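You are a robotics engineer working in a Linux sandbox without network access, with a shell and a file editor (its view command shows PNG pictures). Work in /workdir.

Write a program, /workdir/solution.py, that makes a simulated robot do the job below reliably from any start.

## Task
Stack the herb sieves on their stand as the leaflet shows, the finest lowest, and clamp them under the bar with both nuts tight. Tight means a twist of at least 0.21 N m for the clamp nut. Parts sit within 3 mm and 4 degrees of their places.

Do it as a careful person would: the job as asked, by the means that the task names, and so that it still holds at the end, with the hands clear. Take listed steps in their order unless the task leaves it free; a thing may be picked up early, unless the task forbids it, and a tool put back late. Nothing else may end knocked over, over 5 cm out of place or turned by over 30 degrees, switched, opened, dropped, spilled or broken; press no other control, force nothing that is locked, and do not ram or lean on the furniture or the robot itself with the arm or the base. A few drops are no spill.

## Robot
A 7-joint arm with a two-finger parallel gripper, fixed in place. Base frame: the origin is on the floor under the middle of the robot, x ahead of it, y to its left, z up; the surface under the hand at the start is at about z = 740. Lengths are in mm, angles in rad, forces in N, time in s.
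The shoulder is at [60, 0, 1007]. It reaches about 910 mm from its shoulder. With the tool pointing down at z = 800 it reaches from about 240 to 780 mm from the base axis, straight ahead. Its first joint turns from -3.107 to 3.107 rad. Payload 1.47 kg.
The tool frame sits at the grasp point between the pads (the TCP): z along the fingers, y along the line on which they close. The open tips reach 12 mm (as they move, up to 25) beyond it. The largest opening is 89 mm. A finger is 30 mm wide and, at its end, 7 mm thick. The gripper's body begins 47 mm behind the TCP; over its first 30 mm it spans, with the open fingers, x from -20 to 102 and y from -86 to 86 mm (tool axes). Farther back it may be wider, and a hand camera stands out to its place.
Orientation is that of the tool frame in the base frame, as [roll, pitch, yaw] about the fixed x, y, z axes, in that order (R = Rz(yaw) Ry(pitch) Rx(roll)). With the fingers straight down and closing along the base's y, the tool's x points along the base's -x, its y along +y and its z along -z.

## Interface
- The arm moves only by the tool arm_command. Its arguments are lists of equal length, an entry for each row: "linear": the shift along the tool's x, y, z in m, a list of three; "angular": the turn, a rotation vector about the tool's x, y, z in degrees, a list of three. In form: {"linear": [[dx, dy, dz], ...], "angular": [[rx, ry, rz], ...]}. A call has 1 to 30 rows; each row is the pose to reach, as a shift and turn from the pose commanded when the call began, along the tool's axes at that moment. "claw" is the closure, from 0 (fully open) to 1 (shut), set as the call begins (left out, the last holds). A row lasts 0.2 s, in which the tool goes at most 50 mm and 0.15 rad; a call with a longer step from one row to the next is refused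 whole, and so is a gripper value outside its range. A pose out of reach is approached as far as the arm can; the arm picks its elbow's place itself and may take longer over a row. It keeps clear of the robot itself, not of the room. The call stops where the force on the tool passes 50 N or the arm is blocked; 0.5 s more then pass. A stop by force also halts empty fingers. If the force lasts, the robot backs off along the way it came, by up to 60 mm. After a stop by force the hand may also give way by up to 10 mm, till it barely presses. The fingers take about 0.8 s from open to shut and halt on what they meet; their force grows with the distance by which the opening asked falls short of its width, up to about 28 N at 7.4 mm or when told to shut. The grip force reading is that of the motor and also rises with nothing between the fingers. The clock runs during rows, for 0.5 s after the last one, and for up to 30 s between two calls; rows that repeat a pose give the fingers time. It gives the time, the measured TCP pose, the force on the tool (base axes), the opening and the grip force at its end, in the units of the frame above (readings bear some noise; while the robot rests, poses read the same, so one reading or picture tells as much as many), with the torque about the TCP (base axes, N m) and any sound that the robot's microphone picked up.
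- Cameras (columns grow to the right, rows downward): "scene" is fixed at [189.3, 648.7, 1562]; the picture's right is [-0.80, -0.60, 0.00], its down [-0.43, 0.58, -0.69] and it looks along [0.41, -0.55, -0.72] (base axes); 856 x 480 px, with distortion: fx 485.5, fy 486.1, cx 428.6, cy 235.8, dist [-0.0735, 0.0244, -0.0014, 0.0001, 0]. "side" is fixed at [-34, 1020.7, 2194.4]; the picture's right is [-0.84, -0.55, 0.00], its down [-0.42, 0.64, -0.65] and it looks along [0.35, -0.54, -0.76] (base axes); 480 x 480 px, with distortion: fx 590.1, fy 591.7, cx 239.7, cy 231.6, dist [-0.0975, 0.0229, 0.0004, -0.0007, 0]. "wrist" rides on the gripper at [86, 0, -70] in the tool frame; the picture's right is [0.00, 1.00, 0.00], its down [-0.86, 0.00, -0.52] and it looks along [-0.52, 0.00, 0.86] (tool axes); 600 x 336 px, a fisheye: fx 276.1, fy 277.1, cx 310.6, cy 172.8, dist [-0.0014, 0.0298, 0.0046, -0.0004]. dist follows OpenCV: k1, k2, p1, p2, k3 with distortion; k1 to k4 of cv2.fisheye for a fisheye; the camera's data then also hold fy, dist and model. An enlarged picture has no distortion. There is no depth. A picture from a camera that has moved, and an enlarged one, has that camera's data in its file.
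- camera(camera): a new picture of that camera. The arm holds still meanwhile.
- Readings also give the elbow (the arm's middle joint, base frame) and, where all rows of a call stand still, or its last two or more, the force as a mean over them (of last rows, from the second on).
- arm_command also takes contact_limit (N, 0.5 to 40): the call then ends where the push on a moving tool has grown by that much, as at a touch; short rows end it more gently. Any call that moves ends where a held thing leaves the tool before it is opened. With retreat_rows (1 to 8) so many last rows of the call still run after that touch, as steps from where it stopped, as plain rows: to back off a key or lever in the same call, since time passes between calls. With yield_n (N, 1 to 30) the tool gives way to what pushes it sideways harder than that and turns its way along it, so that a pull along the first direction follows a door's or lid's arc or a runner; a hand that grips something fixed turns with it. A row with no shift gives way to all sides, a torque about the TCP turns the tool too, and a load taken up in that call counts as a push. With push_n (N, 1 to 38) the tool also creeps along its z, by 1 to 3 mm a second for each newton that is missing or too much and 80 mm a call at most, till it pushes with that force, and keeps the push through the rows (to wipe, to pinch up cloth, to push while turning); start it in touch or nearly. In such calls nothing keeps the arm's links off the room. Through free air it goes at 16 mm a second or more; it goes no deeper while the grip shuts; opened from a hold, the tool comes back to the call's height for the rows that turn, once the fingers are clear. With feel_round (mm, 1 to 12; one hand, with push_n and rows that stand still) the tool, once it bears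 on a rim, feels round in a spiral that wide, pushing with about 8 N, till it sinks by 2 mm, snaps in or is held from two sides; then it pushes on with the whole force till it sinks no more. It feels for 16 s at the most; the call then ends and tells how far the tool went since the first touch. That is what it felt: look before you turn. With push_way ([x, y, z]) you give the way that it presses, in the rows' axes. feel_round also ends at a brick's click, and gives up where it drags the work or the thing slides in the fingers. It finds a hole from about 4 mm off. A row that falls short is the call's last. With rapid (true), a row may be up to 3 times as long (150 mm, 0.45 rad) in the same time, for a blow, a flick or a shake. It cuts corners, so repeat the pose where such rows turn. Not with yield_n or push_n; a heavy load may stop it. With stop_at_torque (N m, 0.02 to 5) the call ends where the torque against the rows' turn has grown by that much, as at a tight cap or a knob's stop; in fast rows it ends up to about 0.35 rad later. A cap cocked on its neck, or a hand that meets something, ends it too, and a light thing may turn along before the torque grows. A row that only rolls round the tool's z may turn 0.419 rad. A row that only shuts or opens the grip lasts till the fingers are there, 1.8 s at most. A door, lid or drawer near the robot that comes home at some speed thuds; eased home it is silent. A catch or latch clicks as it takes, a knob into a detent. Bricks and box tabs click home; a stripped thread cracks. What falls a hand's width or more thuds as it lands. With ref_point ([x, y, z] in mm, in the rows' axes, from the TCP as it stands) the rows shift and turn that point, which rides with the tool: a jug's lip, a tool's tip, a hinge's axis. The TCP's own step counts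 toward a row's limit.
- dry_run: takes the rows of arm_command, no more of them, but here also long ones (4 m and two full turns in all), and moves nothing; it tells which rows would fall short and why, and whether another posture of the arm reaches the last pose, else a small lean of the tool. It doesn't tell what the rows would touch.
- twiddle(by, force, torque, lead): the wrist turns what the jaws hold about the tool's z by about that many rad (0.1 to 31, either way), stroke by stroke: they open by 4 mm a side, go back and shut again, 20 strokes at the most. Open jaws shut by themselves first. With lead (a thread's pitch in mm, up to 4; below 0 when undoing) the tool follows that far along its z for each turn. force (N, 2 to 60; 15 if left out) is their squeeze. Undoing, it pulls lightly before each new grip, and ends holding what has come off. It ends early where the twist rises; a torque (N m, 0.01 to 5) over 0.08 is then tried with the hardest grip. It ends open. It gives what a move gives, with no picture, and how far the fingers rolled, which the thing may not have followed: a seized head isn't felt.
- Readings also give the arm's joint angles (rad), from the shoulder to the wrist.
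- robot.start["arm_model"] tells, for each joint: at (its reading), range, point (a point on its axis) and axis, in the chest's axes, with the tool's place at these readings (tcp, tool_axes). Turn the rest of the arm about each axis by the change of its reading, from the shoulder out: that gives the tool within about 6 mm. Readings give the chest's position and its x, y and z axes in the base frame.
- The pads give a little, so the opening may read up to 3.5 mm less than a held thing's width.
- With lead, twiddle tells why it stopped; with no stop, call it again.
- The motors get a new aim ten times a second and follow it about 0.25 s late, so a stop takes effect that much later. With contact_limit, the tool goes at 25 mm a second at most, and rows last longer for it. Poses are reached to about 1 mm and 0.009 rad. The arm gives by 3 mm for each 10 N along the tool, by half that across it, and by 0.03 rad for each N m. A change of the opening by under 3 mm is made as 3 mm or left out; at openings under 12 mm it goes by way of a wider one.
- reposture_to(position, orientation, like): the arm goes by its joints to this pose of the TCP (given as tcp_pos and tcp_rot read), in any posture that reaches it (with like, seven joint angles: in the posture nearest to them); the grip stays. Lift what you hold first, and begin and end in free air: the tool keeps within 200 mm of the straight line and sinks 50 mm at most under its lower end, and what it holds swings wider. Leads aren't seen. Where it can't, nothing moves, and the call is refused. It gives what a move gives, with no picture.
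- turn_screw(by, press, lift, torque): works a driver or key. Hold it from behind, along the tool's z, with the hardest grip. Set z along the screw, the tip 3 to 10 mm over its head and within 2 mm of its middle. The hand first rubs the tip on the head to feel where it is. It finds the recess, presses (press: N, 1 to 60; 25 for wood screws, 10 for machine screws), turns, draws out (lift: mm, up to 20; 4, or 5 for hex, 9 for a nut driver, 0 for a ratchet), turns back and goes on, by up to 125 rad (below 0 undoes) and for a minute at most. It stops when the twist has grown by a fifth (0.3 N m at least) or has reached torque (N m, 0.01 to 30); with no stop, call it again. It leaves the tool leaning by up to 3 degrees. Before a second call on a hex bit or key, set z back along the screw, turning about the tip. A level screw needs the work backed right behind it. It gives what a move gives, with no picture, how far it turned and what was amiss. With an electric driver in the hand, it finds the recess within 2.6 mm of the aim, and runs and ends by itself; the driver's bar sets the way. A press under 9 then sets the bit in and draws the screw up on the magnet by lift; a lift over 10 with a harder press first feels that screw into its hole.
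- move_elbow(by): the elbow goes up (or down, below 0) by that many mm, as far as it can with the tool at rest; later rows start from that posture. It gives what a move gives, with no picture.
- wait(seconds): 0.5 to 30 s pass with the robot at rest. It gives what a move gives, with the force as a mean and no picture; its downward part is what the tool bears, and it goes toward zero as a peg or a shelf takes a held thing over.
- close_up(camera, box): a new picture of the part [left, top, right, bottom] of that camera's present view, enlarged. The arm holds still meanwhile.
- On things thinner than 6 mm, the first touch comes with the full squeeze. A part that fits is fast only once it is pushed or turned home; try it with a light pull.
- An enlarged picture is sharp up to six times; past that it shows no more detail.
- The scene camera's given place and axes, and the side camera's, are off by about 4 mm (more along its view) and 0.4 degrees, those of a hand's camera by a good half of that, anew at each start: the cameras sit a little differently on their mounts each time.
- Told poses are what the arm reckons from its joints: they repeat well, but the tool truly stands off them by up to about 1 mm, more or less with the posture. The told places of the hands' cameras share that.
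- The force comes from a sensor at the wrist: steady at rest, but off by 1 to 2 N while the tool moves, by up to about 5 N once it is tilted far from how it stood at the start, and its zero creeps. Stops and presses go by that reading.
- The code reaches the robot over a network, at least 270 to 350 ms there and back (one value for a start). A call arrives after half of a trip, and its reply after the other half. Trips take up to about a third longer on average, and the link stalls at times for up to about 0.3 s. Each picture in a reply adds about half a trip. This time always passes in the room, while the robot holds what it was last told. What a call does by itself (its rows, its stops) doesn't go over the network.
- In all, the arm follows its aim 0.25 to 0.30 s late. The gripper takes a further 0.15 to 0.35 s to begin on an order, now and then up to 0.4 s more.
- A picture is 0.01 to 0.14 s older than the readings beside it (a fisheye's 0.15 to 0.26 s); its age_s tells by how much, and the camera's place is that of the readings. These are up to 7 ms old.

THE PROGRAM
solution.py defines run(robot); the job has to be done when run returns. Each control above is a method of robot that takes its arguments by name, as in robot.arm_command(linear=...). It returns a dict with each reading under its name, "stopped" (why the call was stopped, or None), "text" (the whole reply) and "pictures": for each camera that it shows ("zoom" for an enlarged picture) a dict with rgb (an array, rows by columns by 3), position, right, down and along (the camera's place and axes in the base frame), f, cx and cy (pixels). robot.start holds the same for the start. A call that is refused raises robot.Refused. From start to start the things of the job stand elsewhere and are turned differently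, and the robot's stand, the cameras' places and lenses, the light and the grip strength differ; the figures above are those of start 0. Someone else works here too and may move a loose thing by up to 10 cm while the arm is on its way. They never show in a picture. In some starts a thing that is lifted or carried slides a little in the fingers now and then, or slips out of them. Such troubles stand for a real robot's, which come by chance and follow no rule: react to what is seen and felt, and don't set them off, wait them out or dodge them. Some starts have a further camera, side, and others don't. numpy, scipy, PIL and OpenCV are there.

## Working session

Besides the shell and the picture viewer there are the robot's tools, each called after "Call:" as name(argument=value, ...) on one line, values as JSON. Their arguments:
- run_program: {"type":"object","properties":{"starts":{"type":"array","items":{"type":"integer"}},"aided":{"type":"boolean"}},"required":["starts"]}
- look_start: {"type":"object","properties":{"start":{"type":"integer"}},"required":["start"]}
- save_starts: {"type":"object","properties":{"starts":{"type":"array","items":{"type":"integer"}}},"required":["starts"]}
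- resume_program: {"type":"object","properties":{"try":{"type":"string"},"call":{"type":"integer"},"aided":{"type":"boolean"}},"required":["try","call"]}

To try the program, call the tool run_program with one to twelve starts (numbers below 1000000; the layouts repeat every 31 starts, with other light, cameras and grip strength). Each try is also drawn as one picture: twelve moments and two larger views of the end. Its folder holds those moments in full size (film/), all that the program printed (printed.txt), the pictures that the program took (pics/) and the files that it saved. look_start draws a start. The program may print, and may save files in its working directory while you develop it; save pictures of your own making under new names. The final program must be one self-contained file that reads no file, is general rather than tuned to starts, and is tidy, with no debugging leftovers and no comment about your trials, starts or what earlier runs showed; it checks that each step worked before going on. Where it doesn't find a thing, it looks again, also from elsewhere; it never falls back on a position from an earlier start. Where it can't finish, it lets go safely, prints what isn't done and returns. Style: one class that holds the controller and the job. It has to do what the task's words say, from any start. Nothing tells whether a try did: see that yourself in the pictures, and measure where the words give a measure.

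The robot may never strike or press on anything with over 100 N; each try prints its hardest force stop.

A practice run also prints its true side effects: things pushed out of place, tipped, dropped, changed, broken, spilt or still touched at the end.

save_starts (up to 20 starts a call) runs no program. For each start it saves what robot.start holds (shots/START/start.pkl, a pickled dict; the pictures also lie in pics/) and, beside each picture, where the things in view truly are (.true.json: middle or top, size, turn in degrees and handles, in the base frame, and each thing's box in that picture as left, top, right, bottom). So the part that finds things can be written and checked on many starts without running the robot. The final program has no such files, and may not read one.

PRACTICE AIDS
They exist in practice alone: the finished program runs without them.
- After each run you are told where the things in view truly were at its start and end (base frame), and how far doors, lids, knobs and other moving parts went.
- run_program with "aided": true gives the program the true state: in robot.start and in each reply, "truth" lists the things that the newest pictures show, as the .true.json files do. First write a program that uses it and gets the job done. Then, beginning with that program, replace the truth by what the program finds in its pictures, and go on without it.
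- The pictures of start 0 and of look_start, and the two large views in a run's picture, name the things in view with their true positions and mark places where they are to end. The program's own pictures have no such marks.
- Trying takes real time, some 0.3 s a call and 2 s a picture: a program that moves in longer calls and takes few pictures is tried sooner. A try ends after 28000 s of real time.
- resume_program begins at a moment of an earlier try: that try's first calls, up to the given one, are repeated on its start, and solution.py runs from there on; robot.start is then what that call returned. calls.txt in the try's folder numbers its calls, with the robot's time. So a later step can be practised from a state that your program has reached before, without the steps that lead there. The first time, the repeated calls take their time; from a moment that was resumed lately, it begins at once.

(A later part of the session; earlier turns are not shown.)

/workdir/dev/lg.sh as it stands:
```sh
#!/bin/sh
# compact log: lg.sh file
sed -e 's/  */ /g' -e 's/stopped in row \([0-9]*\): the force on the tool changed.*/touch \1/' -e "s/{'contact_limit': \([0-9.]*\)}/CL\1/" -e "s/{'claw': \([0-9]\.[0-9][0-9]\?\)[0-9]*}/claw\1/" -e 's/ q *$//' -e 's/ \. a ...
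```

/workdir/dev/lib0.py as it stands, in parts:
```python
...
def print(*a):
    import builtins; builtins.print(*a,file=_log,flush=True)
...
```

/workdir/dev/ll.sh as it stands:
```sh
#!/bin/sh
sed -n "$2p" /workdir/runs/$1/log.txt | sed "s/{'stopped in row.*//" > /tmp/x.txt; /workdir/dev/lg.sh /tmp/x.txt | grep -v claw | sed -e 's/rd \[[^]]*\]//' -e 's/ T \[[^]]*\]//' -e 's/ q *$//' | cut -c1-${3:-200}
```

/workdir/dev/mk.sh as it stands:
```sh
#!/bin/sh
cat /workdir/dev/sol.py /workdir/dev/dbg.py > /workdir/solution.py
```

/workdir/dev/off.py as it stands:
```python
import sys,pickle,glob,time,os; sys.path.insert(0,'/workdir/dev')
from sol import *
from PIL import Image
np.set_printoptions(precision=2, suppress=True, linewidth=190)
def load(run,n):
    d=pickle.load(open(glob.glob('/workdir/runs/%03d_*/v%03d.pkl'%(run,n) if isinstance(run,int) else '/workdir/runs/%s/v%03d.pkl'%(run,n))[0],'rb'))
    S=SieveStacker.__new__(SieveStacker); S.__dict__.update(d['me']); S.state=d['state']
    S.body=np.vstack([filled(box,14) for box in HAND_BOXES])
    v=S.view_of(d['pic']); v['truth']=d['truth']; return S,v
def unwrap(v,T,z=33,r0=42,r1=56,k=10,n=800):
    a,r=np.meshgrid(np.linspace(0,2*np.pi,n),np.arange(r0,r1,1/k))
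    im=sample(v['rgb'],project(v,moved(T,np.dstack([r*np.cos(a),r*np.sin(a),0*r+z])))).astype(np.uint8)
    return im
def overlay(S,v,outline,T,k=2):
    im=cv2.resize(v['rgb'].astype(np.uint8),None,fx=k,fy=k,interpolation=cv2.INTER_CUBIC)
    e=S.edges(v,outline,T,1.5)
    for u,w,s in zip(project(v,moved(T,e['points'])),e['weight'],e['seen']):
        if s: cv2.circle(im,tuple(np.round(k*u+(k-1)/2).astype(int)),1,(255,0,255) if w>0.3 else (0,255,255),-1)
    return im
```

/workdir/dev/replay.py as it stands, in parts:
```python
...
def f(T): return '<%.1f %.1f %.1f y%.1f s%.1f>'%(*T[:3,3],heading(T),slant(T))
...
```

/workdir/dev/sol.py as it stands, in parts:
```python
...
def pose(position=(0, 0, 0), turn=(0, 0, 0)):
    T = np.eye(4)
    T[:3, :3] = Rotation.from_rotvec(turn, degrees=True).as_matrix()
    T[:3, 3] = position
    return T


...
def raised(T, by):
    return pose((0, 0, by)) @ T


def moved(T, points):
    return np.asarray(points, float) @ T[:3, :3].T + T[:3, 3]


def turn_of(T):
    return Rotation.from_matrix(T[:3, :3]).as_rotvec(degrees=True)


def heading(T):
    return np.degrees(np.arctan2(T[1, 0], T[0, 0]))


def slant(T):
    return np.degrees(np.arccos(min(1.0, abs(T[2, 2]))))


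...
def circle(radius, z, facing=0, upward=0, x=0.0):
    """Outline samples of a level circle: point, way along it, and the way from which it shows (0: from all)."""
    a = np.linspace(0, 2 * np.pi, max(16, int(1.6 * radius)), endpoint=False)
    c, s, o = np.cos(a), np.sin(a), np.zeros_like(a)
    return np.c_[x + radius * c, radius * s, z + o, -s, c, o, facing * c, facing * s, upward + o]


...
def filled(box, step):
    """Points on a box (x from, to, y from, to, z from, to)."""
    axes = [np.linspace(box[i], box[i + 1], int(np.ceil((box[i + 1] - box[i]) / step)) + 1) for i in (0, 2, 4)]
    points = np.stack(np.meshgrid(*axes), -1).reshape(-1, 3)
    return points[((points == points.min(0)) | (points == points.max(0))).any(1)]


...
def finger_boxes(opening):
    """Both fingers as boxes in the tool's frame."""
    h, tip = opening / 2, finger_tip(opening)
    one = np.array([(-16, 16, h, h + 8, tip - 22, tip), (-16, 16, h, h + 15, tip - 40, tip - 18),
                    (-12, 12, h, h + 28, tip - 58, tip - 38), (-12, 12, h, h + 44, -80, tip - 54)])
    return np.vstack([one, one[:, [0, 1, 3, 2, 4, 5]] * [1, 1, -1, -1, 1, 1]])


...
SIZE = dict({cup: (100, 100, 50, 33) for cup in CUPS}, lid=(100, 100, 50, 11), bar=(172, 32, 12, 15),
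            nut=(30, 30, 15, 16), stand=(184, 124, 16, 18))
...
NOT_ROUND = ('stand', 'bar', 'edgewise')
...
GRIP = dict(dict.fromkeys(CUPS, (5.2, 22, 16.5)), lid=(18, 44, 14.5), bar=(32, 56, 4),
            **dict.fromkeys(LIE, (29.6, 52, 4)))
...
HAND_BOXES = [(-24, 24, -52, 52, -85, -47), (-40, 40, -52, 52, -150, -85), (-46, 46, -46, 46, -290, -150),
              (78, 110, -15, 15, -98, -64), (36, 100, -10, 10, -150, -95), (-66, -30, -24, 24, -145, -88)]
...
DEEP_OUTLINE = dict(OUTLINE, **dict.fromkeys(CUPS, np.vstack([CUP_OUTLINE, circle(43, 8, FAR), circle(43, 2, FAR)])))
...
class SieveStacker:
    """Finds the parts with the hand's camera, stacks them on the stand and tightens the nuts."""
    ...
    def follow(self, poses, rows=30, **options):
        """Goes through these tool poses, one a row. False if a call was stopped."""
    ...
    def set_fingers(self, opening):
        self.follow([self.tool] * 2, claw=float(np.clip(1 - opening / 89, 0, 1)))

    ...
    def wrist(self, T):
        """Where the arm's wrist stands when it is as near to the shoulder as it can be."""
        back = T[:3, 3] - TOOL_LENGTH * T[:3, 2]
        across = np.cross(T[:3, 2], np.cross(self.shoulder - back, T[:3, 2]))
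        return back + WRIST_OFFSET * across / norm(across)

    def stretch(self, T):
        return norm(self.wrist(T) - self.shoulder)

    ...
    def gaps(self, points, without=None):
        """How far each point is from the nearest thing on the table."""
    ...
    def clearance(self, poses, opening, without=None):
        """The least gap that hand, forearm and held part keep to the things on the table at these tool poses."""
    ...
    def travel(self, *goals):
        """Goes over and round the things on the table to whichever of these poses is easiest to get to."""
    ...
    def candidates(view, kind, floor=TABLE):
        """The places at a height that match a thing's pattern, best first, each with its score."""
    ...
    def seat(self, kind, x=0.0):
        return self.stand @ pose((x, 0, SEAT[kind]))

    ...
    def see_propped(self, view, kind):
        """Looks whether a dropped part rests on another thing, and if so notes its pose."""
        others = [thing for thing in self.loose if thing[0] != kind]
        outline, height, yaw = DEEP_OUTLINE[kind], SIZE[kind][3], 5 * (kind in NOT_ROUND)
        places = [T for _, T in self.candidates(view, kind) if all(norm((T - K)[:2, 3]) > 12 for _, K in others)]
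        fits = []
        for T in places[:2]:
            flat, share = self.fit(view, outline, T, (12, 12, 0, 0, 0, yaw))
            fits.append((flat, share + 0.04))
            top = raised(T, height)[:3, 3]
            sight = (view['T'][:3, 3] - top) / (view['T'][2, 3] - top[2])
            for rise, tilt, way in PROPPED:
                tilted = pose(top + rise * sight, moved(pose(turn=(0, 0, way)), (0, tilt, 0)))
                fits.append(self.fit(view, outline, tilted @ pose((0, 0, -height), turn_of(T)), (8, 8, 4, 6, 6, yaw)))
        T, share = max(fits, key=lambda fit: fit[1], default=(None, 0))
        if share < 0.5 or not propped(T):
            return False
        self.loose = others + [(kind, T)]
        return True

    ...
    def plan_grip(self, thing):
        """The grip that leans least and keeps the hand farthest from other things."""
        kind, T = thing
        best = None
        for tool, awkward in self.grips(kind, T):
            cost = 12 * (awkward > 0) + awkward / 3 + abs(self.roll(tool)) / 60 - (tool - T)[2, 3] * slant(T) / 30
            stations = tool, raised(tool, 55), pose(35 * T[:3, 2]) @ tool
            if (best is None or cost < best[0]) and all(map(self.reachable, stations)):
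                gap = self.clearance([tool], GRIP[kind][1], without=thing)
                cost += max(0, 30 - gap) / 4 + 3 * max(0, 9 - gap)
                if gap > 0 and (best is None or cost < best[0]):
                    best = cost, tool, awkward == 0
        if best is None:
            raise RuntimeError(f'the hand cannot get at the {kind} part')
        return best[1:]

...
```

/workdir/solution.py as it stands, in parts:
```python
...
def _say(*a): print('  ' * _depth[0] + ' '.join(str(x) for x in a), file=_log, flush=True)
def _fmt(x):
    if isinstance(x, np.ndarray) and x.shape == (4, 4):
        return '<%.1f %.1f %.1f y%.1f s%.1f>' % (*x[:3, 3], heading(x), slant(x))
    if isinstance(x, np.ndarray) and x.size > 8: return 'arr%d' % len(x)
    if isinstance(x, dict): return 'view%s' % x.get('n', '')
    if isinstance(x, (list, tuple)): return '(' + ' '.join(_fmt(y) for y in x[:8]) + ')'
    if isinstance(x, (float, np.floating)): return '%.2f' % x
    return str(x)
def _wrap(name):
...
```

Call:
run_program(starts=[0,2,5,9,12], aided=true)

```text
start 0: the program ran to its end; ended at 370 s after 236 calls; force stops 0; side effects: none; picture: runs/031_start0/film.png
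truly, at the start (base frame, mm): sieve stand middle [554.0, -31.0, 832.0], turned 179.0 degrees; catch pan middle [424.0, -387.0, 756.0], turned 154.0 degrees; blue sieve middle [733.0, 399.0, 756.0], turned 49.0 degrees; green sieve middle [573.0, -225.0, 756.0], turned -90.0 degrees; yellow sieve middle [706.0, -224.0, 756.0], turned -80.0 degrees; red sieve middle [797.0, -423.0, 756.0], turned -132.0 degrees; sieve lid middle [700.0, 245.0, 756.0], turned 19.0 degrees; clamp bar middle [602.0, 128.0, 747.0], turned -14.0 degrees; clamp nut middle [453.0, 368.0, 748.0], turned 105.0 degrees; clamp nut middle [539.0, 449.0, 748.0], turned 139.0 degrees
truly, at the end (base frame, mm): sieve stand middle [554.0, -31.0, 832.0], turned 179.0 degrees; catch pan middle [555.0, -31.0, 775.0], turned -130.0 degrees; blue sieve middle [555.0, -31.0, 801.0], turned 22.0 degrees; green sieve middle [555.0, -31.0, 827.0], turned -68.0 degrees; yellow sieve middle [555.0, -31.0, 853.0], turned -62.0 degrees; red sieve middle [555.0, -31.0, 879.0], turned -104.0 degrees; sieve lid middle [554.0, -31.0, 906.0], turned -5.0 degrees; clamp bar middle [554.0, -31.0, 907.0], turned -1.0 degrees; clamp nut middle [453.0, 368.0, 748.0], turned 105.0 degrees; clamp nut middle [539.0, 449.0, 748.0], turned 139.0 degrees; leaflet middle [887.0, -68.0, 873.0], turned -89.0 degrees
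The pan part has got away from the fingers.
The lid part has got away from the fingers.
Stopped: enough. Not done: tighten both nuts

start 2: the program ran to its end; ended at 485 s after 281 calls; force stops 0; side effects: none; picture: runs/031_start2/film.png
truly, at the start (base frame, mm): sieve stand middle [438.0, 66.0, 832.0], turned -141.0 degrees; catch pan middle [576.0, -336.0, 756.0], turned -168.0 degrees; blue sieve middle [435.0, 259.0, 756.0], turned 25.0 degrees; green sieve middle [447.0, -159.0, 756.0], turned -117.0 degrees; yellow sieve middle [673.0, -140.0, 756.0], turned -74.0 degrees; red sieve middle [747.0, -343.0, 756.0], turned -138.0 degrees; sieve lid middle [786.0, 313.0, 756.0], turned 161.0 degrees; clamp bar middle [638.0, 55.0, 747.0], turned 64.0 degrees; clamp nut middle [568.0, 210.0, 748.0], turned 43.0 degrees; clamp nut middle [727.0, 148.0, 748.0], turned 73.0 degrees
truly, at the end (base frame, mm): sieve stand middle [438.0, 66.0, 832.0], turned -141.0 degrees; catch pan middle [438.0, 66.0, 775.0], turned -87.0 degrees; blue sieve middle [438.0, 67.0, 801.0], turned 29.0 degrees; green sieve middle [438.0, 66.0, 827.0], turned -57.0 degrees; yellow sieve middle [438.0, 67.0, 853.0], turned -26.0 degrees; red sieve middle [438.0, 67.0, 879.0], turned -76.0 degrees; sieve lid middle [438.0, 66.0, 906.0], turned 180.0 degrees; clamp bar middle [439.0, 66.0, 907.0], turned 39.0 degrees; clamp nut middle [577.0, 184.0, 748.0], turned 34.0 degrees; clamp nut middle [727.0, 148.0, 748.0], turned 73.0 degrees
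The pan part has got away from the fingers.
The lid part has got away from the fingers.
The bar part has got away from the fingers.
Stopped: enough. Not done: tighten both nuts

start 5: the program ran to its end; ended at 435 s after 254 calls; force stops 0; side effects: none; picture: runs/031_start5/film.png
truly, at the start (base frame, mm): sieve stand middle [503.0, 74.0, 832.0], turned -162.0 degrees; catch pan middle [398.0, -257.0, 756.0], turned -143.0 degrees; blue sieve middle [496.0, 274.0, 756.0], turned 162.0 degrees; green sieve middle [567.0, -158.0, 756.0], turned -172.0 degrees; yellow sieve middle [711.0, -158.0, 756.0], turned -88.0 degrees; red sieve middle [544.0, -360.0, 756.0], turned -88.0 degrees; sieve lid middle [804.0, 244.0, 756.0], turned 76.0 degrees; clamp bar middle [695.0, 61.0, 747.0], turned -120.0 degrees; clamp nut middle [698.0, 259.0, 748.0], turned 143.0 degrees; clamp nut middle [597.0, 328.0, 748.0], turned 59.0 degrees
truly, at the end (base frame, mm): sieve stand middle [503.0, 74.0, 832.0], turned -162.0 degrees; catch pan middle [503.0, 73.0, 775.0], turned -106.0 degrees; blue sieve middle [503.0, 74.0, 801.0], turned 147.0 degrees; green sieve middle [503.0, 73.0, 827.0], turned -138.0 degrees; yellow sieve middle [503.0, 74.0, 853.0], turned -41.0 degrees; red sieve middle [503.0, 74.0, 879.0], turned -34.0 degrees; sieve lid middle [502.0, 73.0, 906.0], turned 76.0 degrees; clamp bar middle [595.0, 324.0, 763.0], turned -149.0 degrees; clamp nut middle [698.0, 259.0, 748.0], turned 143.0 degrees; clamp nut middle [597.0, 328.0, 748.0], turned 59.0 degrees
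The pan part has got away from the fingers.
The lid part has got away from the fingers.
The bar part has got away from the fingers.
Stopped: the hand cannot get at the bar part. Not done: seat the bar part, tighten both nuts

start 9: the program ran to its end; ended at 1083 s after 637 calls; force stops 1, the hardest at 50 N; side effects: none; picture: runs/031_start9/film.png
truly, at the start (base frame, mm): sieve stand middle [567.0, 17.0, 832.0], turned 31.0 degrees; catch pan middle [371.0, -228.0, 756.0], turned 112.0 degrees; blue sieve middle [471.0, 212.0, 756.0], turned -11.0 degrees; green sieve middle [527.0, -219.0, 756.0], turned 117.0 degrees; yellow sieve middle [663.0, -200.0, 756.0], turned -1.0 degrees; red sieve middle [810.0, -390.0, 756.0], turned -116.0 degrees; sieve lid middle [665.0, 447.0, 756.0], turned -162.0 degrees; clamp bar middle [727.0, 7.0, 747.0], turned 80.0 degrees; clamp nut middle [497.0, 478.0, 748.0], turned 15.0 degrees; clamp nut middle [575.0, 224.0, 748.0], turned 123.0 degrees
truly, at the end (base frame, mm): sieve stand middle [567.0, 17.0, 832.0], turned 31.0 degrees; catch pan middle [568.0, 16.0, 775.0], turned 170.0 degrees; blue sieve middle [568.0, 15.0, 801.0], turned -9.0 degrees; green sieve middle [569.0, 14.0, 827.0], turned 171.0 degrees; yellow sieve middle [569.0, 14.0, 853.0], turned 47.0 degrees; red sieve middle [569.0, 13.0, 879.0], turned -60.0 degrees; sieve lid middle [569.0, 12.0, 906.0], turned -167.0 degrees; clamp bar middle [649.0, -105.0, 747.0], turned 19.0 degrees; clamp nut middle [497.0, 478.0, 748.0], turned 15.0 degrees; clamp nut middle [574.0, 227.0, 748.0], turned 125.0 degrees; leaflet middle [892.0, 11.0, 873.0], turned -90.0 degrees
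The pan part has got away from the fingers.
The lid part has got away from the fingers.
The bar part has got away from the fingers.
Stopped: the bar part does not sit in its place. Not done: seat the bar part, tighten both nuts

start 12: the program ran to its end; ended at 378 s after 224 calls; force stops 0; side effects: none; picture: runs/031_start12/film.png
truly, at the start (base frame, mm): sieve stand middle [430.0, 113.0, 832.0], turned 154.0 degrees; catch pan middle [430.0, -353.0, 756.0], turned 102.0 degrees; blue sieve middle [550.0, 443.0, 756.0], turned 163.0 degrees; green sieve middle [422.0, -96.0, 756.0], turned 8.0 degrees; yellow sieve middle [706.0, -150.0, 756.0], turned -88.0 degrees; red sieve middle [583.0, -288.0, 756.0], turned -150.0 degrees; sieve lid middle [693.0, 441.0, 756.0], turned -7.0 degrees; clamp bar middle [715.0, 17.0, 747.0], turned 116.0 degrees; clamp nut middle [644.0, 271.0, 748.0], turned 122.0 degrees; clamp nut middle [720.0, 197.0, 748.0], turned 31.0 degrees
truly, at the end (base frame, mm): sieve stand middle [430.0, 113.0, 832.0], turned 154.0 degrees; catch pan middle [431.0, 113.0, 775.0], turned 145.0 degrees; blue sieve middle [431.0, 113.0, 801.0], turned 96.0 degrees; green sieve middle [431.0, 113.0, 827.0], turned -4.0 degrees; yellow sieve middle [431.0, 113.0, 853.0], turned -102.0 degrees; red sieve middle [431.0, 114.0, 879.0], turned -147.0 degrees; sieve lid middle [431.0, 113.0, 906.0], turned -66.0 degrees; clamp bar middle [430.0, 112.0, 907.0], turned 154.0 degrees; clamp nut middle [644.0, 271.0, 748.0], turned 122.0 degrees; clamp nut middle [720.0, 197.0, 748.0], turned 31.0 degrees
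The pan part has got away from the fingers.
The lid part has got away from the fingers.
Stopped: enough. Not done: tighten both nuts
```

```bash
cd /workdir && N=30 python3 dev/dr.py runs/031_start{2,5,9} | cut -c1-260 | grep -v "pan on"; n=$(grep -n "STOP.*\(force\|50\)" runs/031_start9/log.txt | head -1 | cut -d: -f1); echo $n; grep -n "DROP\|> stack" runs/031_start9/log.txt | tail -5; sh dev/ll.sh 031_start9 $((n-12)),$((n+5)) 170
```

```text
031_start2 
  lid on bar g 20: v49 PT[618 103 767 t14] <620 102 753 s12.1> .87 .82 pT lT OK 
  bar on nut g 0: v58 PF[570 237 747 t0] <568 237 740 s0.0> .95 .93 pT v61 PF <638 320 740 s0.0> .93 .89 pT lT OK
031_start5 
  lid on bar g 19: v44 PT[728 29 766 t12] <724 30 752 s10.9> .86 .77 pT v47 PF <680 -149 740 s0.0> .81 .72 pT lT OK 
  bar on nut g -11: v56 PT[595 324 763 t0] <560 132 770 s32.3> .41 pF v58 PF <646 360 740 s0.0> .38 pF v60 PT
031_start9 
  lid on bar g -16: v47 PT[721 -18 772 t0] <722 -16 758 s1.4> .88 .84 pT lT OK 
  bar on nut g 4: v56 PT[581 195 754 t28] <580 199 744 s35.3> pF v57 PT <580 200 744 s36.2> .92 touch pF v59 PT <580 200 744 s36.0> .88 touch pF v61 PT <580 200 744 s35.7> .91 touch pF v63 PT <580 200 744 s36.5> .93 touch pF v65 PF <582 196 740 s0.0> .60 .56 p
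189
383:> stack (red) t=224
477:> stack (lid) t=288
545:  DROP lid on bar g -16
677:> stack (bar) t=392
710:  DROP bar on nut g 4
 . 3 <520.9 96.9 889.2 y31.0 s0.1>  F [0.3, -0.2, -1.6] op 5.1
 . 5 <592.9 -23.1 889.2 y31.0 s0.1>  F [0.0, -0.1, -1.4] op 5.1
 . 3 <592.9 -23.1 829.2 y31.0 s0.1>  F [0.2, 0.2, -1.5] op 5.1
 * look 15 e [1.1 0.5 0.2] 0.17 stand(567, 17, 740) t0 catch pan(568, 17, 788) t0
 ~ fit 236 <569.0 17.8 788.5 y30.7 s0.7> d [-0.6 -0. 0.3] [0.2 0.4 0. ] q 0.89
 < see_held True [ -0.6 -47.6 40.9] [ 0.2 0.4 -0.3]
 ~ fit 494 <568.7 17.5 740.0 y31.0 s0.1> d [-0. -0.2 -0. ] [-0. -0. 0.3] q 0.88
 < see_stand True 
 . 1 <593.4 -22.9 811.1 y31.2 s0.6>  F [0.4, 0.1, -1.3] op 5.1
 . 8 CL5 <593.5 -22.9 799.9 y31.2 s0.6>  F [-0.1, 0.1, 0.5] op 5.1 q STOP touch 8
 < lower True 
 . 1 <593.5 -22.9 839.9 y31.2 s0.6>  F [0.1, -0.2, -0.3] op 17.9
```

```bash
cd /workdir && grep -n "STOP" runs/031_start9/log.txt | grep -v "touch\|contact" | cut -c1-260 | head -5; grep -o "STOP stopped in row [0-9]*[^{]*" runs/031_start9/log.txt | sed 's/[0-9]\+/N/g' | sort | uniq -c; N=60 python3 dev/dr.py runs/031_start9 | tail -1 | cut -c230-900;  grep -n "> lower\|< lower" runs/031_start9/log.txt | tail -12 | tr -s ' \n' ' '
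```

```text
798:        . arm_c 6  <540.8 137.5 831.0 y-23.2 s63.0> rd [ 0.6 -0.4  0. ] F [0.3, -1.1, -0.4] T [0.11, -0.04, 0.16] op 55.7 q  STOP stopped in row 6: the force on the tool passed its limit at 50 N (the readings are from after the stop); the c {'stops so far'
     10 STOP stopped in row N: the force on the tool changed by as much as was asked; the commanded pose now lies on the r 
     58 STOP stopped in row N: the force on the tool changed by as much as was asked; the commanded pose now lies on the ro 
      1 STOP stopped in row N: the force on the tool passed its limit at N N (the readings are from after the stop); the c 
PF <582 196 740 s0.0> .60 .56 pT v68 PF <458 147 740 s0.0> .95 .94 pT lF v82 PF <650 -104 740 s0.0> .95 .88 pT lF v96 PF <652 -104 740 s0.0> .91 .89 pT lF v110 PF <650 -104 740 s0.0> .94 .92 pT lF v124 PF <651 -104 740 s0.0> .87 .89 pT lF
645: > lower (0.00) t=378 660: < lower True 1308: > lower (0.00) t=604 1414: < lower False 1526: > lower (0.00) t=704 1632: < lower False 1744: > lower (0.00) t=808 1850: < lower False 1962: > lower (0.00) t=908 2068: < lower False 2180: > lower (0.00) t=1008 2286: < lower False 
```

```bash
cd /workdir && sh dev/ll.sh 031_start9 790,803 150; python3 - <<'E'
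import sys; sys.path.insert(0,'/workdir/dev')
from off import *
from replay import f
S,v=load('031_start9',56); print(f(S.tool), f(S.stand)); S.see_propped(v,'bar'); th=S.loose[-1]; print(f(th[1]),turn_of(pose(turn=(0,0,-heading(th[1])))@th[1]))
tool,_=S.plan_grip(th); print(f(tool),tool[:3,2],S.wrist(tool),S.stretch(tool),S.clearance([tool],56,th))
S.state['opening']=56
S.move=lambda g,**k: print('  corner',f(g),S.wrist(g)) or True
S.travel(pose(46*th[1][:3,2])@tool)
_,v=load('031_start9',57); d=pickle.load(open('/workdir/runs/031_start9/v057.pkl','rb')); print(d['state']['elbow'])
E
```

```text
 < see_propped True 
 < plan_grip (<533.8 163.1 765.2 y-23.2 s63.0> False) 
 > pick ((bar <580.1 199.4 744.4 y16.9 s35.3>) <533.8 163.1 765.2 y-23.2 s63.0>) t=435
 > travel (<540.8 137.5 802.7 y-23.2 s63.0>) t=442
 . 13 <540.8 137.5 1060.0 y-23.2 s63.0>  F [0.0, -1.2, -0.2] op 55.7
 . 6 <540.8 137.5 831.0 y-23.2 s63.0>  F [0.3, -1.1, -0.4] op 55.7 q STOP stopped in row 6: the force on the tool passed its limit at 50 N (the readin
 < pick False [ 0. 0. 28.6] [ 0. -0. 0.]
 . 1 <540.8 137.5 871.0 y-23.2 s63.0>  F [0.5, -0.6, -0.1] op 55.7 q {'stops so far': '1, the hardest at 50 N'}
<511.8 181.4 1060.0 y22.0 s31.0> <568.8 17.1 740.0 y31.0 s0.1>
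<580.1 199.4 744.4 y16.9 s35.3> [35.26 -1.01  0.32]
<533.8 163.1 765.2 y-23.2 s63.0> [ 0.7   0.56 -0.45] [314.72  84.92 877.85] 297.92092330823294 3.986388769342959
  corner <540.8 137.5 1060.0 y-23.2 s63.0> [ 318.95   18.33 1117.96]
  corner <540.8 137.5 802.7 y-23.2 s63.0> [318.26  55.56 905.36]
[-5.1, 40.9, 1294.9]
```

```bash
cd /workdir && python3 - <<'E'
import sys; sys.path.insert(0,'/workdir/dev')
from off import *
from replay import f
S,v=load('031_start9',56); S.see_propped(v,'bar'); th=S.loose[-1]
tool,_=S.plan_grip(th); A=pose(46*th[1][:3,2])@tool
S.loose=[]
for dz in (0,15,30,45):
    T=raised(A,dz); print(dz,[round(S.gaps(moved(T,filled(b,4))).min()) for b in HAND_BOXES],[round(S.gaps(moved(T,filled(b,4))).min()) for b in finger_boxes(56)])
rim=moved(S.seat('lid'),circle(50,10.5)[:,:3]); P=moved(inv(A),rim); print(P[np.argsort(abs(P[:,1]))[:60:6]])
print(moved(inv(A),moved(S.stand,[[70,0,185],[-70,0,185],[0,0,183]])))
E
ls runs/031_start9/film | head -20; sed -n 1,3p runs/031_start9/calls.txt; grep -n " 44[0-9]\.[0-9] s" runs/031_start9/calls.txt
```

```text
0 [6, 1, 34, -8, -1, 48] [22, 21, 12, -1, 69, 70, 73, 75]
15 [6, 1, 34, -2, 6, 55] [30, 25, 12, -1, 74, 77, 79, 75]
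30 [6, 1, 34, 6, 13, 62] [37, 25, 12, -1, 81, 82, 79, 75]
45 [6, 1, 34, 21, 22, 70] [38, 25, 11, -1, 88, 82, 79, 75]
[[ 95.56   3.55 -75.86]
 [102.73   4.7  -66.62]
 [110.84   8.03 -58.78]
 [119.42  13.37 -52.79]
 [128.01  20.42 -48.96]
 [136.12  28.8  -47.51]
 [143.32  38.04 -48.52]
 [149.2   47.63 -51.93]
 [153.44  57.03 -57.56]
 [155.8   65.74 -65.09]]
[[ 166.61   16.66  -41.64]
 [ 106.26   43.18 -165.15]
 [ 135.08   31.08 -102.49]]
00_0s.png
01_46s.png
02_83s.png
03_127s.png
04_177s.png
05_248s.png
06_388s.png
07_542s.png
08_706s.png
09_826s.png
10_964s.png
11_1083s.png
1 0.9 s arm_command
2 5.9 s reposture_to
3 6.3 s camera
250:250 442.1 s arm_command
251:251 445.6 s arm_command
252:252 447.9 s arm_command
253:253 448.9 s arm_command
```

```bash
cd /workdir && python3 - <<'E'
p='dev/sol.py'; s=open(p).read()
def rep(a,b):
    global s
    assert s.count(a)==1,(s.count(a),a)
    s=s.replace(a,b)
rep('''            stations = tool, raised(tool, 55), pose(35 * T[:3, 2]) @ tool
            if (best is None or cost < best[0]) and all(map(self.reachable, stations)):
                gap = self.clearance([tool], GRIP[kind][1], without=thing)
''','''            stations = tool, raised(tool, 55), pose(46 * T[:3, 2]) @ tool
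            if (best is None or cost < best[0]) and slant(tool) < 56 and all(map(self.reachable, stations)):
                gap = self.clearance(stations, GRIP[kind][1], without=thing)
''')
open(p,'w').write(s)
E
cd dev; cat > r12.py <<'E'
from off import *
from replay import f
for n in (56,58,60):
    S,v=load('031_start5',n); t=[t for t in v['truth'] if 'bar' in t['name']][0]; print(n,t['centre'],t['yaw'],[(round(float(s),2),f(T)) for s,T in S.candidates(v,'bar')][:3],[(k,f(T)) for k,T in S.loose])
S,v=load('031_start9',56); S.see_propped(v,'bar'); print(f(S.plan_grip(S.loose[-1])[0]))
E
python3 r12.py
```

```text
56 [595.0, 324.0, 763.0] -149.0 [(0.95, '<596.0 324.0 740.0 y30.0 s0.0>'), (0.45, '<575.0 120.0 740.0 y102.0 s0.0>'), (0.36, '<560.0 51.0 740.0 y72.0 s0.0>')] [('nut', '<598.3 326.5 740.0 y0.0 s0.0>'), ('nut', '<699.6 257.3 740.0 y0.0 s0.0>')]
58 [595.0, 324.0, 763.0] -149.0 [(0.99, '<596.0 327.0 740.0 y30.0 s0.0>'), (0.57, '<563.0 105.0 740.0 y108.0 s0.0>'), (0.36, '<656.0 366.0 740.0 y30.0 s0.0>')] [('nut', '<598.3 326.5 740.0 y0.0 s0.0>'), ('nut', '<699.6 257.3 740.0 y0.0 s0.0>'), ('bar', '<559.8 131.7 770.4 y106.9 s32.3>')]
60 [595.0, 324.0, 763.0] -149.0 [(0.94, '<593.0 321.0 740.0 y30.0 s0.0>'), (0.32, '<656.0 354.0 740.0 y30.0 s0.0>'), (0.3, '<530.0 288.0 740.0 y30.0 s0.0>')] [('nut', '<598.3 326.5 740.0 y0.0 s0.0>'), ('nut', '<699.6 257.3 740.0 y0.0 s0.0>'), ('bar', '<646.5 359.5 740.0 y30.6 s0.0>')]Traceback (most recent call last):
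  File "/workdir/dev/r12.py", line 5, in <module>
    S,v=load('031_start9',56); S.see_propped(v,'bar'); print(f(S.plan_grip(S.loose[-1])[0]))
                                                               ~~~~~~~~~~~^^^^^^^^^^^^^
  File "/workdir/dev/sol.py", line 761, in plan_grip
    raise RuntimeError(f'the hand cannot get at the {kind} part')
RuntimeError: the hand cannot get at the bar part
```

```bash
cd /workdir && python3 - <<'E'
p='dev/sol.py'; s=open(p).read()
def rep(a,b):
    global s
    assert s.count(a)==1,(s.count(a),a)
    s=s.replace(a,b)
rep('''        others = [thing for thing in self.loose if thing[0] != kind]
        outline, height, yaw = DEEP_OUTLINE[kind], SIZE[kind][3], 5 * (kind in NOT_ROUND)
        places = [T for _, T in self.candidates(view, kind) if all(norm((T - K)[:2, 3]) > 12 for _, K in others)]
''','''        outline, height, yaw = DEEP_OUTLINE[kind], SIZE[kind][3], 5 * (kind in NOT_ROUND)
        others = [thing for thing in self.loose if thing[0] != kind]
        alike = [K for other, K in others if SIZE[other][:2] == SIZE[kind][:2]]
        places = [T for _, T in self.candidates(view, kind) if all(norm((T - K)[:2, 3]) > 12 for K in alike)]
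''')
open(p,'w').write(s)
E
cd dev; python3 - <<'E'
from off import *
from replay import f
S,v=load('031_start5',56); print(S.see_propped(v,'bar'),f(S.loose[-1][1]), f(S.plan_grip(S.loose[-1])[0]))
E
cd ..; cat > dev/drop2.py <<'E'

for _n in ('see_propped',): _wrap(_n)
_travel0 = SieveStacker.travel; _done = set(); _armed = [False]
_lower0 = SieveStacker.lower
def _lower(self, x=0.0):
    k = (self.held, x)
    if k in _done: return _lower0(self, x)
    _done.add(k); rng = np.random.default_rng(int(abs(self.fix[:3, 3]).sum() * 1e3) + len(_done))
    left = [rng.uniform(60, 260)]; follow = self.follow
    def cut(poses, rows=30, **o):
        last = self.tool
        for i, T in enumerate(poses):
            left[0] -= norm((T - last)[:3, 3]); last = T
            if left[0] < 0:
                follow(poses[:i + 1], rows); del self.follow
                self.set_fingers(GRIP[k[0]][0] + 15); _say('DROP', k[0], 'at', _fmt(self.tool @ self.in_hand)); return False
        return follow(poses, rows, **o)
    self.follow = cut
    try: return _lower0(self, x)
    finally: self.__dict__.pop('follow', None)
SieveStacker.lower = _lower
def _clamp(self): raise RuntimeError('enough')
SieveStacker.clamp = _clamp
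E
sh dev/mk.sh; cat dev/drop2.py >> solution.py; awk 'length>120{print FILENAME":"FNR": "length": "$0}' dev/sol.py
```

```text
True <594.4 323.0 753.3 y30.6 s1.6> <595.2 322.8 781.8 y30.6 s1.6>
```

Call:
run_program(starts=[1,4,8,11,14], aided=true)

```text
start 1: the program ran to its end; ended at 185 s after 102 calls; force stops 0; side effects: none; picture: runs/032_start1/film.png
truly, at the start (base frame, mm): sieve stand middle [512.0, -66.0, 832.0], turned 4.0 degrees; catch pan middle [514.0, -506.0, 756.0], turned -174.0 degrees; blue sieve middle [524.0, 147.0, 756.0], turned -42.0 degrees; green sieve middle [448.0, -295.0, 756.0], turned -159.0 degrees; yellow sieve middle [694.0, -247.0, 756.0], turned -92.0 degrees; red sieve middle [659.0, -386.0, 756.0], turned -163.0 degrees; sieve lid middle [699.0, 389.0, 756.0], turned 167.0 degrees; clamp bar middle [686.0, 26.0, 747.0], turned -72.0 degrees; clamp nut middle [419.0, 243.0, 748.0], turned -102.0 degrees; clamp nut middle [678.0, 242.0, 748.0], turned 120.0 degrees
truly, at the end (base frame, mm): sieve stand middle [512.0, -66.0, 832.0], turned 4.0 degrees; catch pan middle [512.0, -67.0, 775.0], turned -135.0 degrees; blue sieve middle [512.0, -31.0, 808.0], turned -58.0 degrees; green sieve middle [448.0, -295.0, 756.0], turned -159.0 degrees; yellow sieve middle [694.0, -247.0, 756.0], turned -92.0 degrees; red sieve middle [667.0, -385.0, 756.0], turned -167.0 degrees; sieve lid middle [699.0, 389.0, 756.0], turned 167.0 degrees; clamp bar middle [686.0, 26.0, 747.0], turned -72.0 degrees; clamp nut middle [419.0, 243.0, 748.0], turned -102.0 degrees; clamp nut middle [678.0, 242.0, 748.0], turned 120.0 degrees
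The pan part has got away from the fingers.
The blue part has got away from the fingers.
Stopped: the blue part is not to be seen. Not done: seat the blue part, seat the green part, seat the yellow part, seat the red part, seat the lid part, seat the bar part, tighten both nuts

start 4: the program ran to its end; ended at 774 s after 479 calls; force stops 0; side effects: sieve nut2 was dropped, not set down; sieve bar was dropped, not set down; picture: runs/032_start4/film.png
truly, at the start (base frame, mm): sieve stand middle [499.0, -142.0, 832.0], turned -15.0 degrees; catch pan middle [467.0, -554.0, 756.0], turned -20.0 degrees; blue sieve middle [711.0, 208.0, 756.0], turned 29.0 degrees; green sieve middle [414.0, -333.0, 756.0], turned 82.0 degrees; yellow sieve middle [676.0, -333.0, 756.0], turned -6.0 degrees; red sieve middle [697.0, -503.0, 756.0], turned 3.0 degrees; sieve lid middle [550.0, 137.0, 756.0], turned -22.0 degrees; clamp bar middle [683.0, -68.0, 747.0], turned 94.0 degrees; clamp nut middle [360.0, 165.0, 748.0], turned -85.0 degrees; clamp nut middle [537.0, 326.0, 748.0], turned -68.0 degrees
truly, at the end (base frame, mm): sieve stand middle [499.0, -142.0, 832.0], turned -15.0 degrees; catch pan middle [499.0, -142.0, 775.0], turned 41.0 degrees; blue sieve middle [499.0, -142.0, 801.0], turned 27.0 degrees; green sieve middle [499.0, -142.0, 827.0], turned 129.0 degrees; yellow sieve middle [499.0, -142.0, 853.0], turned 24.0 degrees; red sieve middle [499.0, -142.0, 879.0], turned 8.0 degrees; sieve lid middle [498.0, -141.0, 906.0], turned -50.0 degrees; clamp bar middle [499.0, -142.0, 907.0], turned 164.0 degrees; clamp nut middle [431.0, -123.0, 929.0], turned 84.0 degrees; clamp nut middle [566.0, -160.0, 929.0], turned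 70.0 degrees; leaflet middle [894.0, -76.0, 873.0], turned -90.0 degrees
The pan part has got away from the fingers.
The blue part has got away from the fingers.
The green part has got away from the fingers.
The yellow part has got away from the fingers.
The red part has got away from the fingers.
The lid part has got away from the fingers.
The lid part has got away from the fingers.
The bar part has got away from the fingers.
The nut part has got away from the fingers.
The nut part has got away from the fingers.
The edgewise part has got away from the fingers.
Stopped: enough. Not done: tighten both nuts

start 8: the program ran to its end; ended at 762 s after 440 calls; force stops 0; side effects: sieve lid was dropped, not set down; sieve bar was dropped, not set down; sieve nut2 was dropped, not set down; picture: runs/032_start8/film.png
truly, at the start (base frame, mm): sieve stand middle [578.0, -20.0, 832.0], turned -84.0 degrees; catch pan middle [392.0, -528.0, 756.0], turned 28.0 degrees; blue sieve middle [446.0, 206.0, 756.0], turned 33.0 degrees; green sieve middle [435.0, -278.0, 756.0], turned 179.0 degrees; yellow sieve middle [673.0, -341.0, 756.0], turned -170.0 degrees; red sieve middle [593.0, -481.0, 756.0], turned 180.0 degrees; sieve lid middle [645.0, 170.0, 756.0], turned 56.0 degrees; clamp bar middle [716.0, -151.0, 747.0], turned -116.0 degrees; clamp nut middle [768.0, 147.0, 748.0], turned -133.0 degrees; clamp nut middle [697.0, 278.0, 748.0], turned 47.0 degrees
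truly, at the end (base frame, mm): sieve stand middle [578.0, -20.0, 832.0], turned -84.0 degrees; catch pan middle [577.0, -20.0, 775.0], turned -24.0 degrees; blue sieve middle [576.0, -20.0, 801.0], turned 30.0 degrees; green sieve middle [576.0, -20.0, 827.0], turned 96.0 degrees; yellow sieve middle [577.0, -20.0, 853.0], turned 76.0 degrees; red sieve middle [578.0, -20.0, 879.0], turned 89.0 degrees; sieve lid middle [578.0, -20.0, 906.0], turned -48.0 degrees; clamp bar middle [578.0, -21.0, 907.0], turned 96.0 degrees; clamp nut middle [571.0, 49.0, 929.0], turned 138.0 degrees; clamp nut middle [585.0, -90.0, 929.0], turned -12.0 degrees; leaflet middle [893.0, -155.0, 873.0], turned -88.0 degrees
The pan part has got away from the fingers.
The blue part has got away from the fingers.
The green part has got away from the fingers.
The yellow part has got away from the fingers.
The red part has got away from the fingers.
The lid part has got away from the fingers.
The bar part has got away from the fingers.
The bar part has got away from the fingers.
The nut part has got away from the fingers.
The nut part has got away from the fingers.
Stopped: enough. Not done: tighten both nuts

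start 11: the program ran to its end; ended at 734 s after 429 calls; force stops 0; side effects: sieve bar was dropped, not set down; sieve lid was dropped, not set down; sieve nut2 was dropped, not set down; picture: runs/032_start11/film.png
truly, at the start (base frame, mm): sieve stand middle [498.0, 32.0, 832.0], turned -86.0 degrees; catch pan middle [479.0, -316.0, 756.0], turned -41.0 degrees; blue sieve middle [428.0, 357.0, 756.0], turned -152.0 degrees; green sieve middle [504.0, -157.0, 756.0], turned 162.0 degrees; yellow sieve middle [704.0, -127.0, 756.0], turned -85.0 degrees; red sieve middle [739.0, -348.0, 756.0], turned -69.0 degrees; sieve lid middle [802.0, 386.0, 756.0], turned 78.0 degrees; clamp bar middle [633.0, 225.0, 747.0], turned 4.0 degrees; clamp nut middle [436.0, 177.0, 748.0], turned 114.0 degrees; clamp nut middle [543.0, 398.0, 748.0], turned -28.0 degrees
truly, at the end (base frame, mm): sieve stand middle [498.0, 32.0, 832.0], turned -86.0 degrees; catch pan middle [498.0, 33.0, 775.0], turned -149.0 degrees; blue sieve middle [498.0, 32.0, 801.0], turned -87.0 degrees; green sieve middle [498.0, 32.0, 827.0], turned 129.0 degrees; yellow sieve middle [498.0, 32.0, 853.0], turned -117.0 degrees; red sieve middle [498.0, 31.0, 879.0], turned 71.0 degrees; sieve lid middle [498.0, 31.0, 906.0], turned 141.0 degrees; clamp bar middle [498.0, 32.0, 907.0], turned -86.0 degrees; clamp nut middle [493.0, 102.0, 929.0], turned -35.0 degrees; clamp nut middle [503.0, -38.0, 929.0], turned 129.0 degrees; leaflet middle [885.0, -20.0, 873.0], turned -93.0 degrees
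The pan part has got away from the fingers.
The blue part has got away from the fingers.
The green part has got away from the fingers.
The yellow part has got away from the fingers.
The red part has got away from the fingers.
The lid part has got away from the fingers.
The bar part has got away from the fingers.
The nut part has got away from the fingers.
The nut part has got away from the fingers.
Stopped: enough. Not done: tighten both nuts

start 14: the program ran to its end; ended at 788 s after 470 calls; force stops 0; side effects: sieve nut2 was dropped, not set down; sieve bar was dropped, not set down; sieve lid was dropped, not set down; picture: runs/032_start14/film.png
truly, at the start (base frame, mm): sieve stand middle [504.0, -60.0, 832.0], turned -88.0 degrees; catch pan middle [533.0, -401.0, 756.0], turned 59.0 degrees; blue sieve middle [661.0, 148.0, 756.0], turned 66.0 degrees; green sieve middle [553.0, -243.0, 756.0], turned -147.0 degrees; yellow sieve middle [694.0, -246.0, 756.0], turned -83.0 degrees; red sieve middle [792.0, -378.0, 756.0], turned 176.0 degrees; sieve lid middle [663.0, 293.0, 756.0], turned 161.0 degrees; clamp bar middle [471.0, 146.0, 747.0], turned -7.0 degrees; clamp nut middle [680.0, 438.0, 748.0], turned -161.0 degrees; clamp nut middle [515.0, 339.0, 748.0], turned 79.0 degrees
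truly, at the end (base frame, mm): sieve stand middle [504.0, -60.0, 832.0], turned -88.0 degrees; catch pan middle [504.0, -61.0, 775.0], turned -5.0 degrees; blue sieve middle [504.0, -61.0, 801.0], turned -9.0 degrees; green sieve middle [505.0, -61.0, 827.0], turned -144.0 degrees; yellow sieve middle [505.0, -61.0, 853.0], turned -170.0 degrees; red sieve middle [504.0, -61.0, 879.0], turned 30.0 degrees; sieve lid middle [505.0, -60.0, 906.0], turned 47.0 degrees; clamp bar middle [505.0, -61.0, 907.0], turned -88.0 degrees; clamp nut middle [501.0, 10.0, 929.0], turned 14.0 degrees; clamp nut middle [507.0, -130.0, 929.0], turned -14.0 degrees; leaflet middle [877.0, -54.0, 873.0], turned -92.0 degrees
The pan part has got away from the fingers.
The blue part has got away from the fingers.
The green part has got away from the fingers.
The yellow part has got away from the fingers.
The red part has got away from the fingers.
The lid part has got away from the fingers.
The bar part has got away from the fingers.
The nut part has got away from the fingers.
The nut part has got away from the fingers.
Stopped: enough. Not done: tighten both nuts
```

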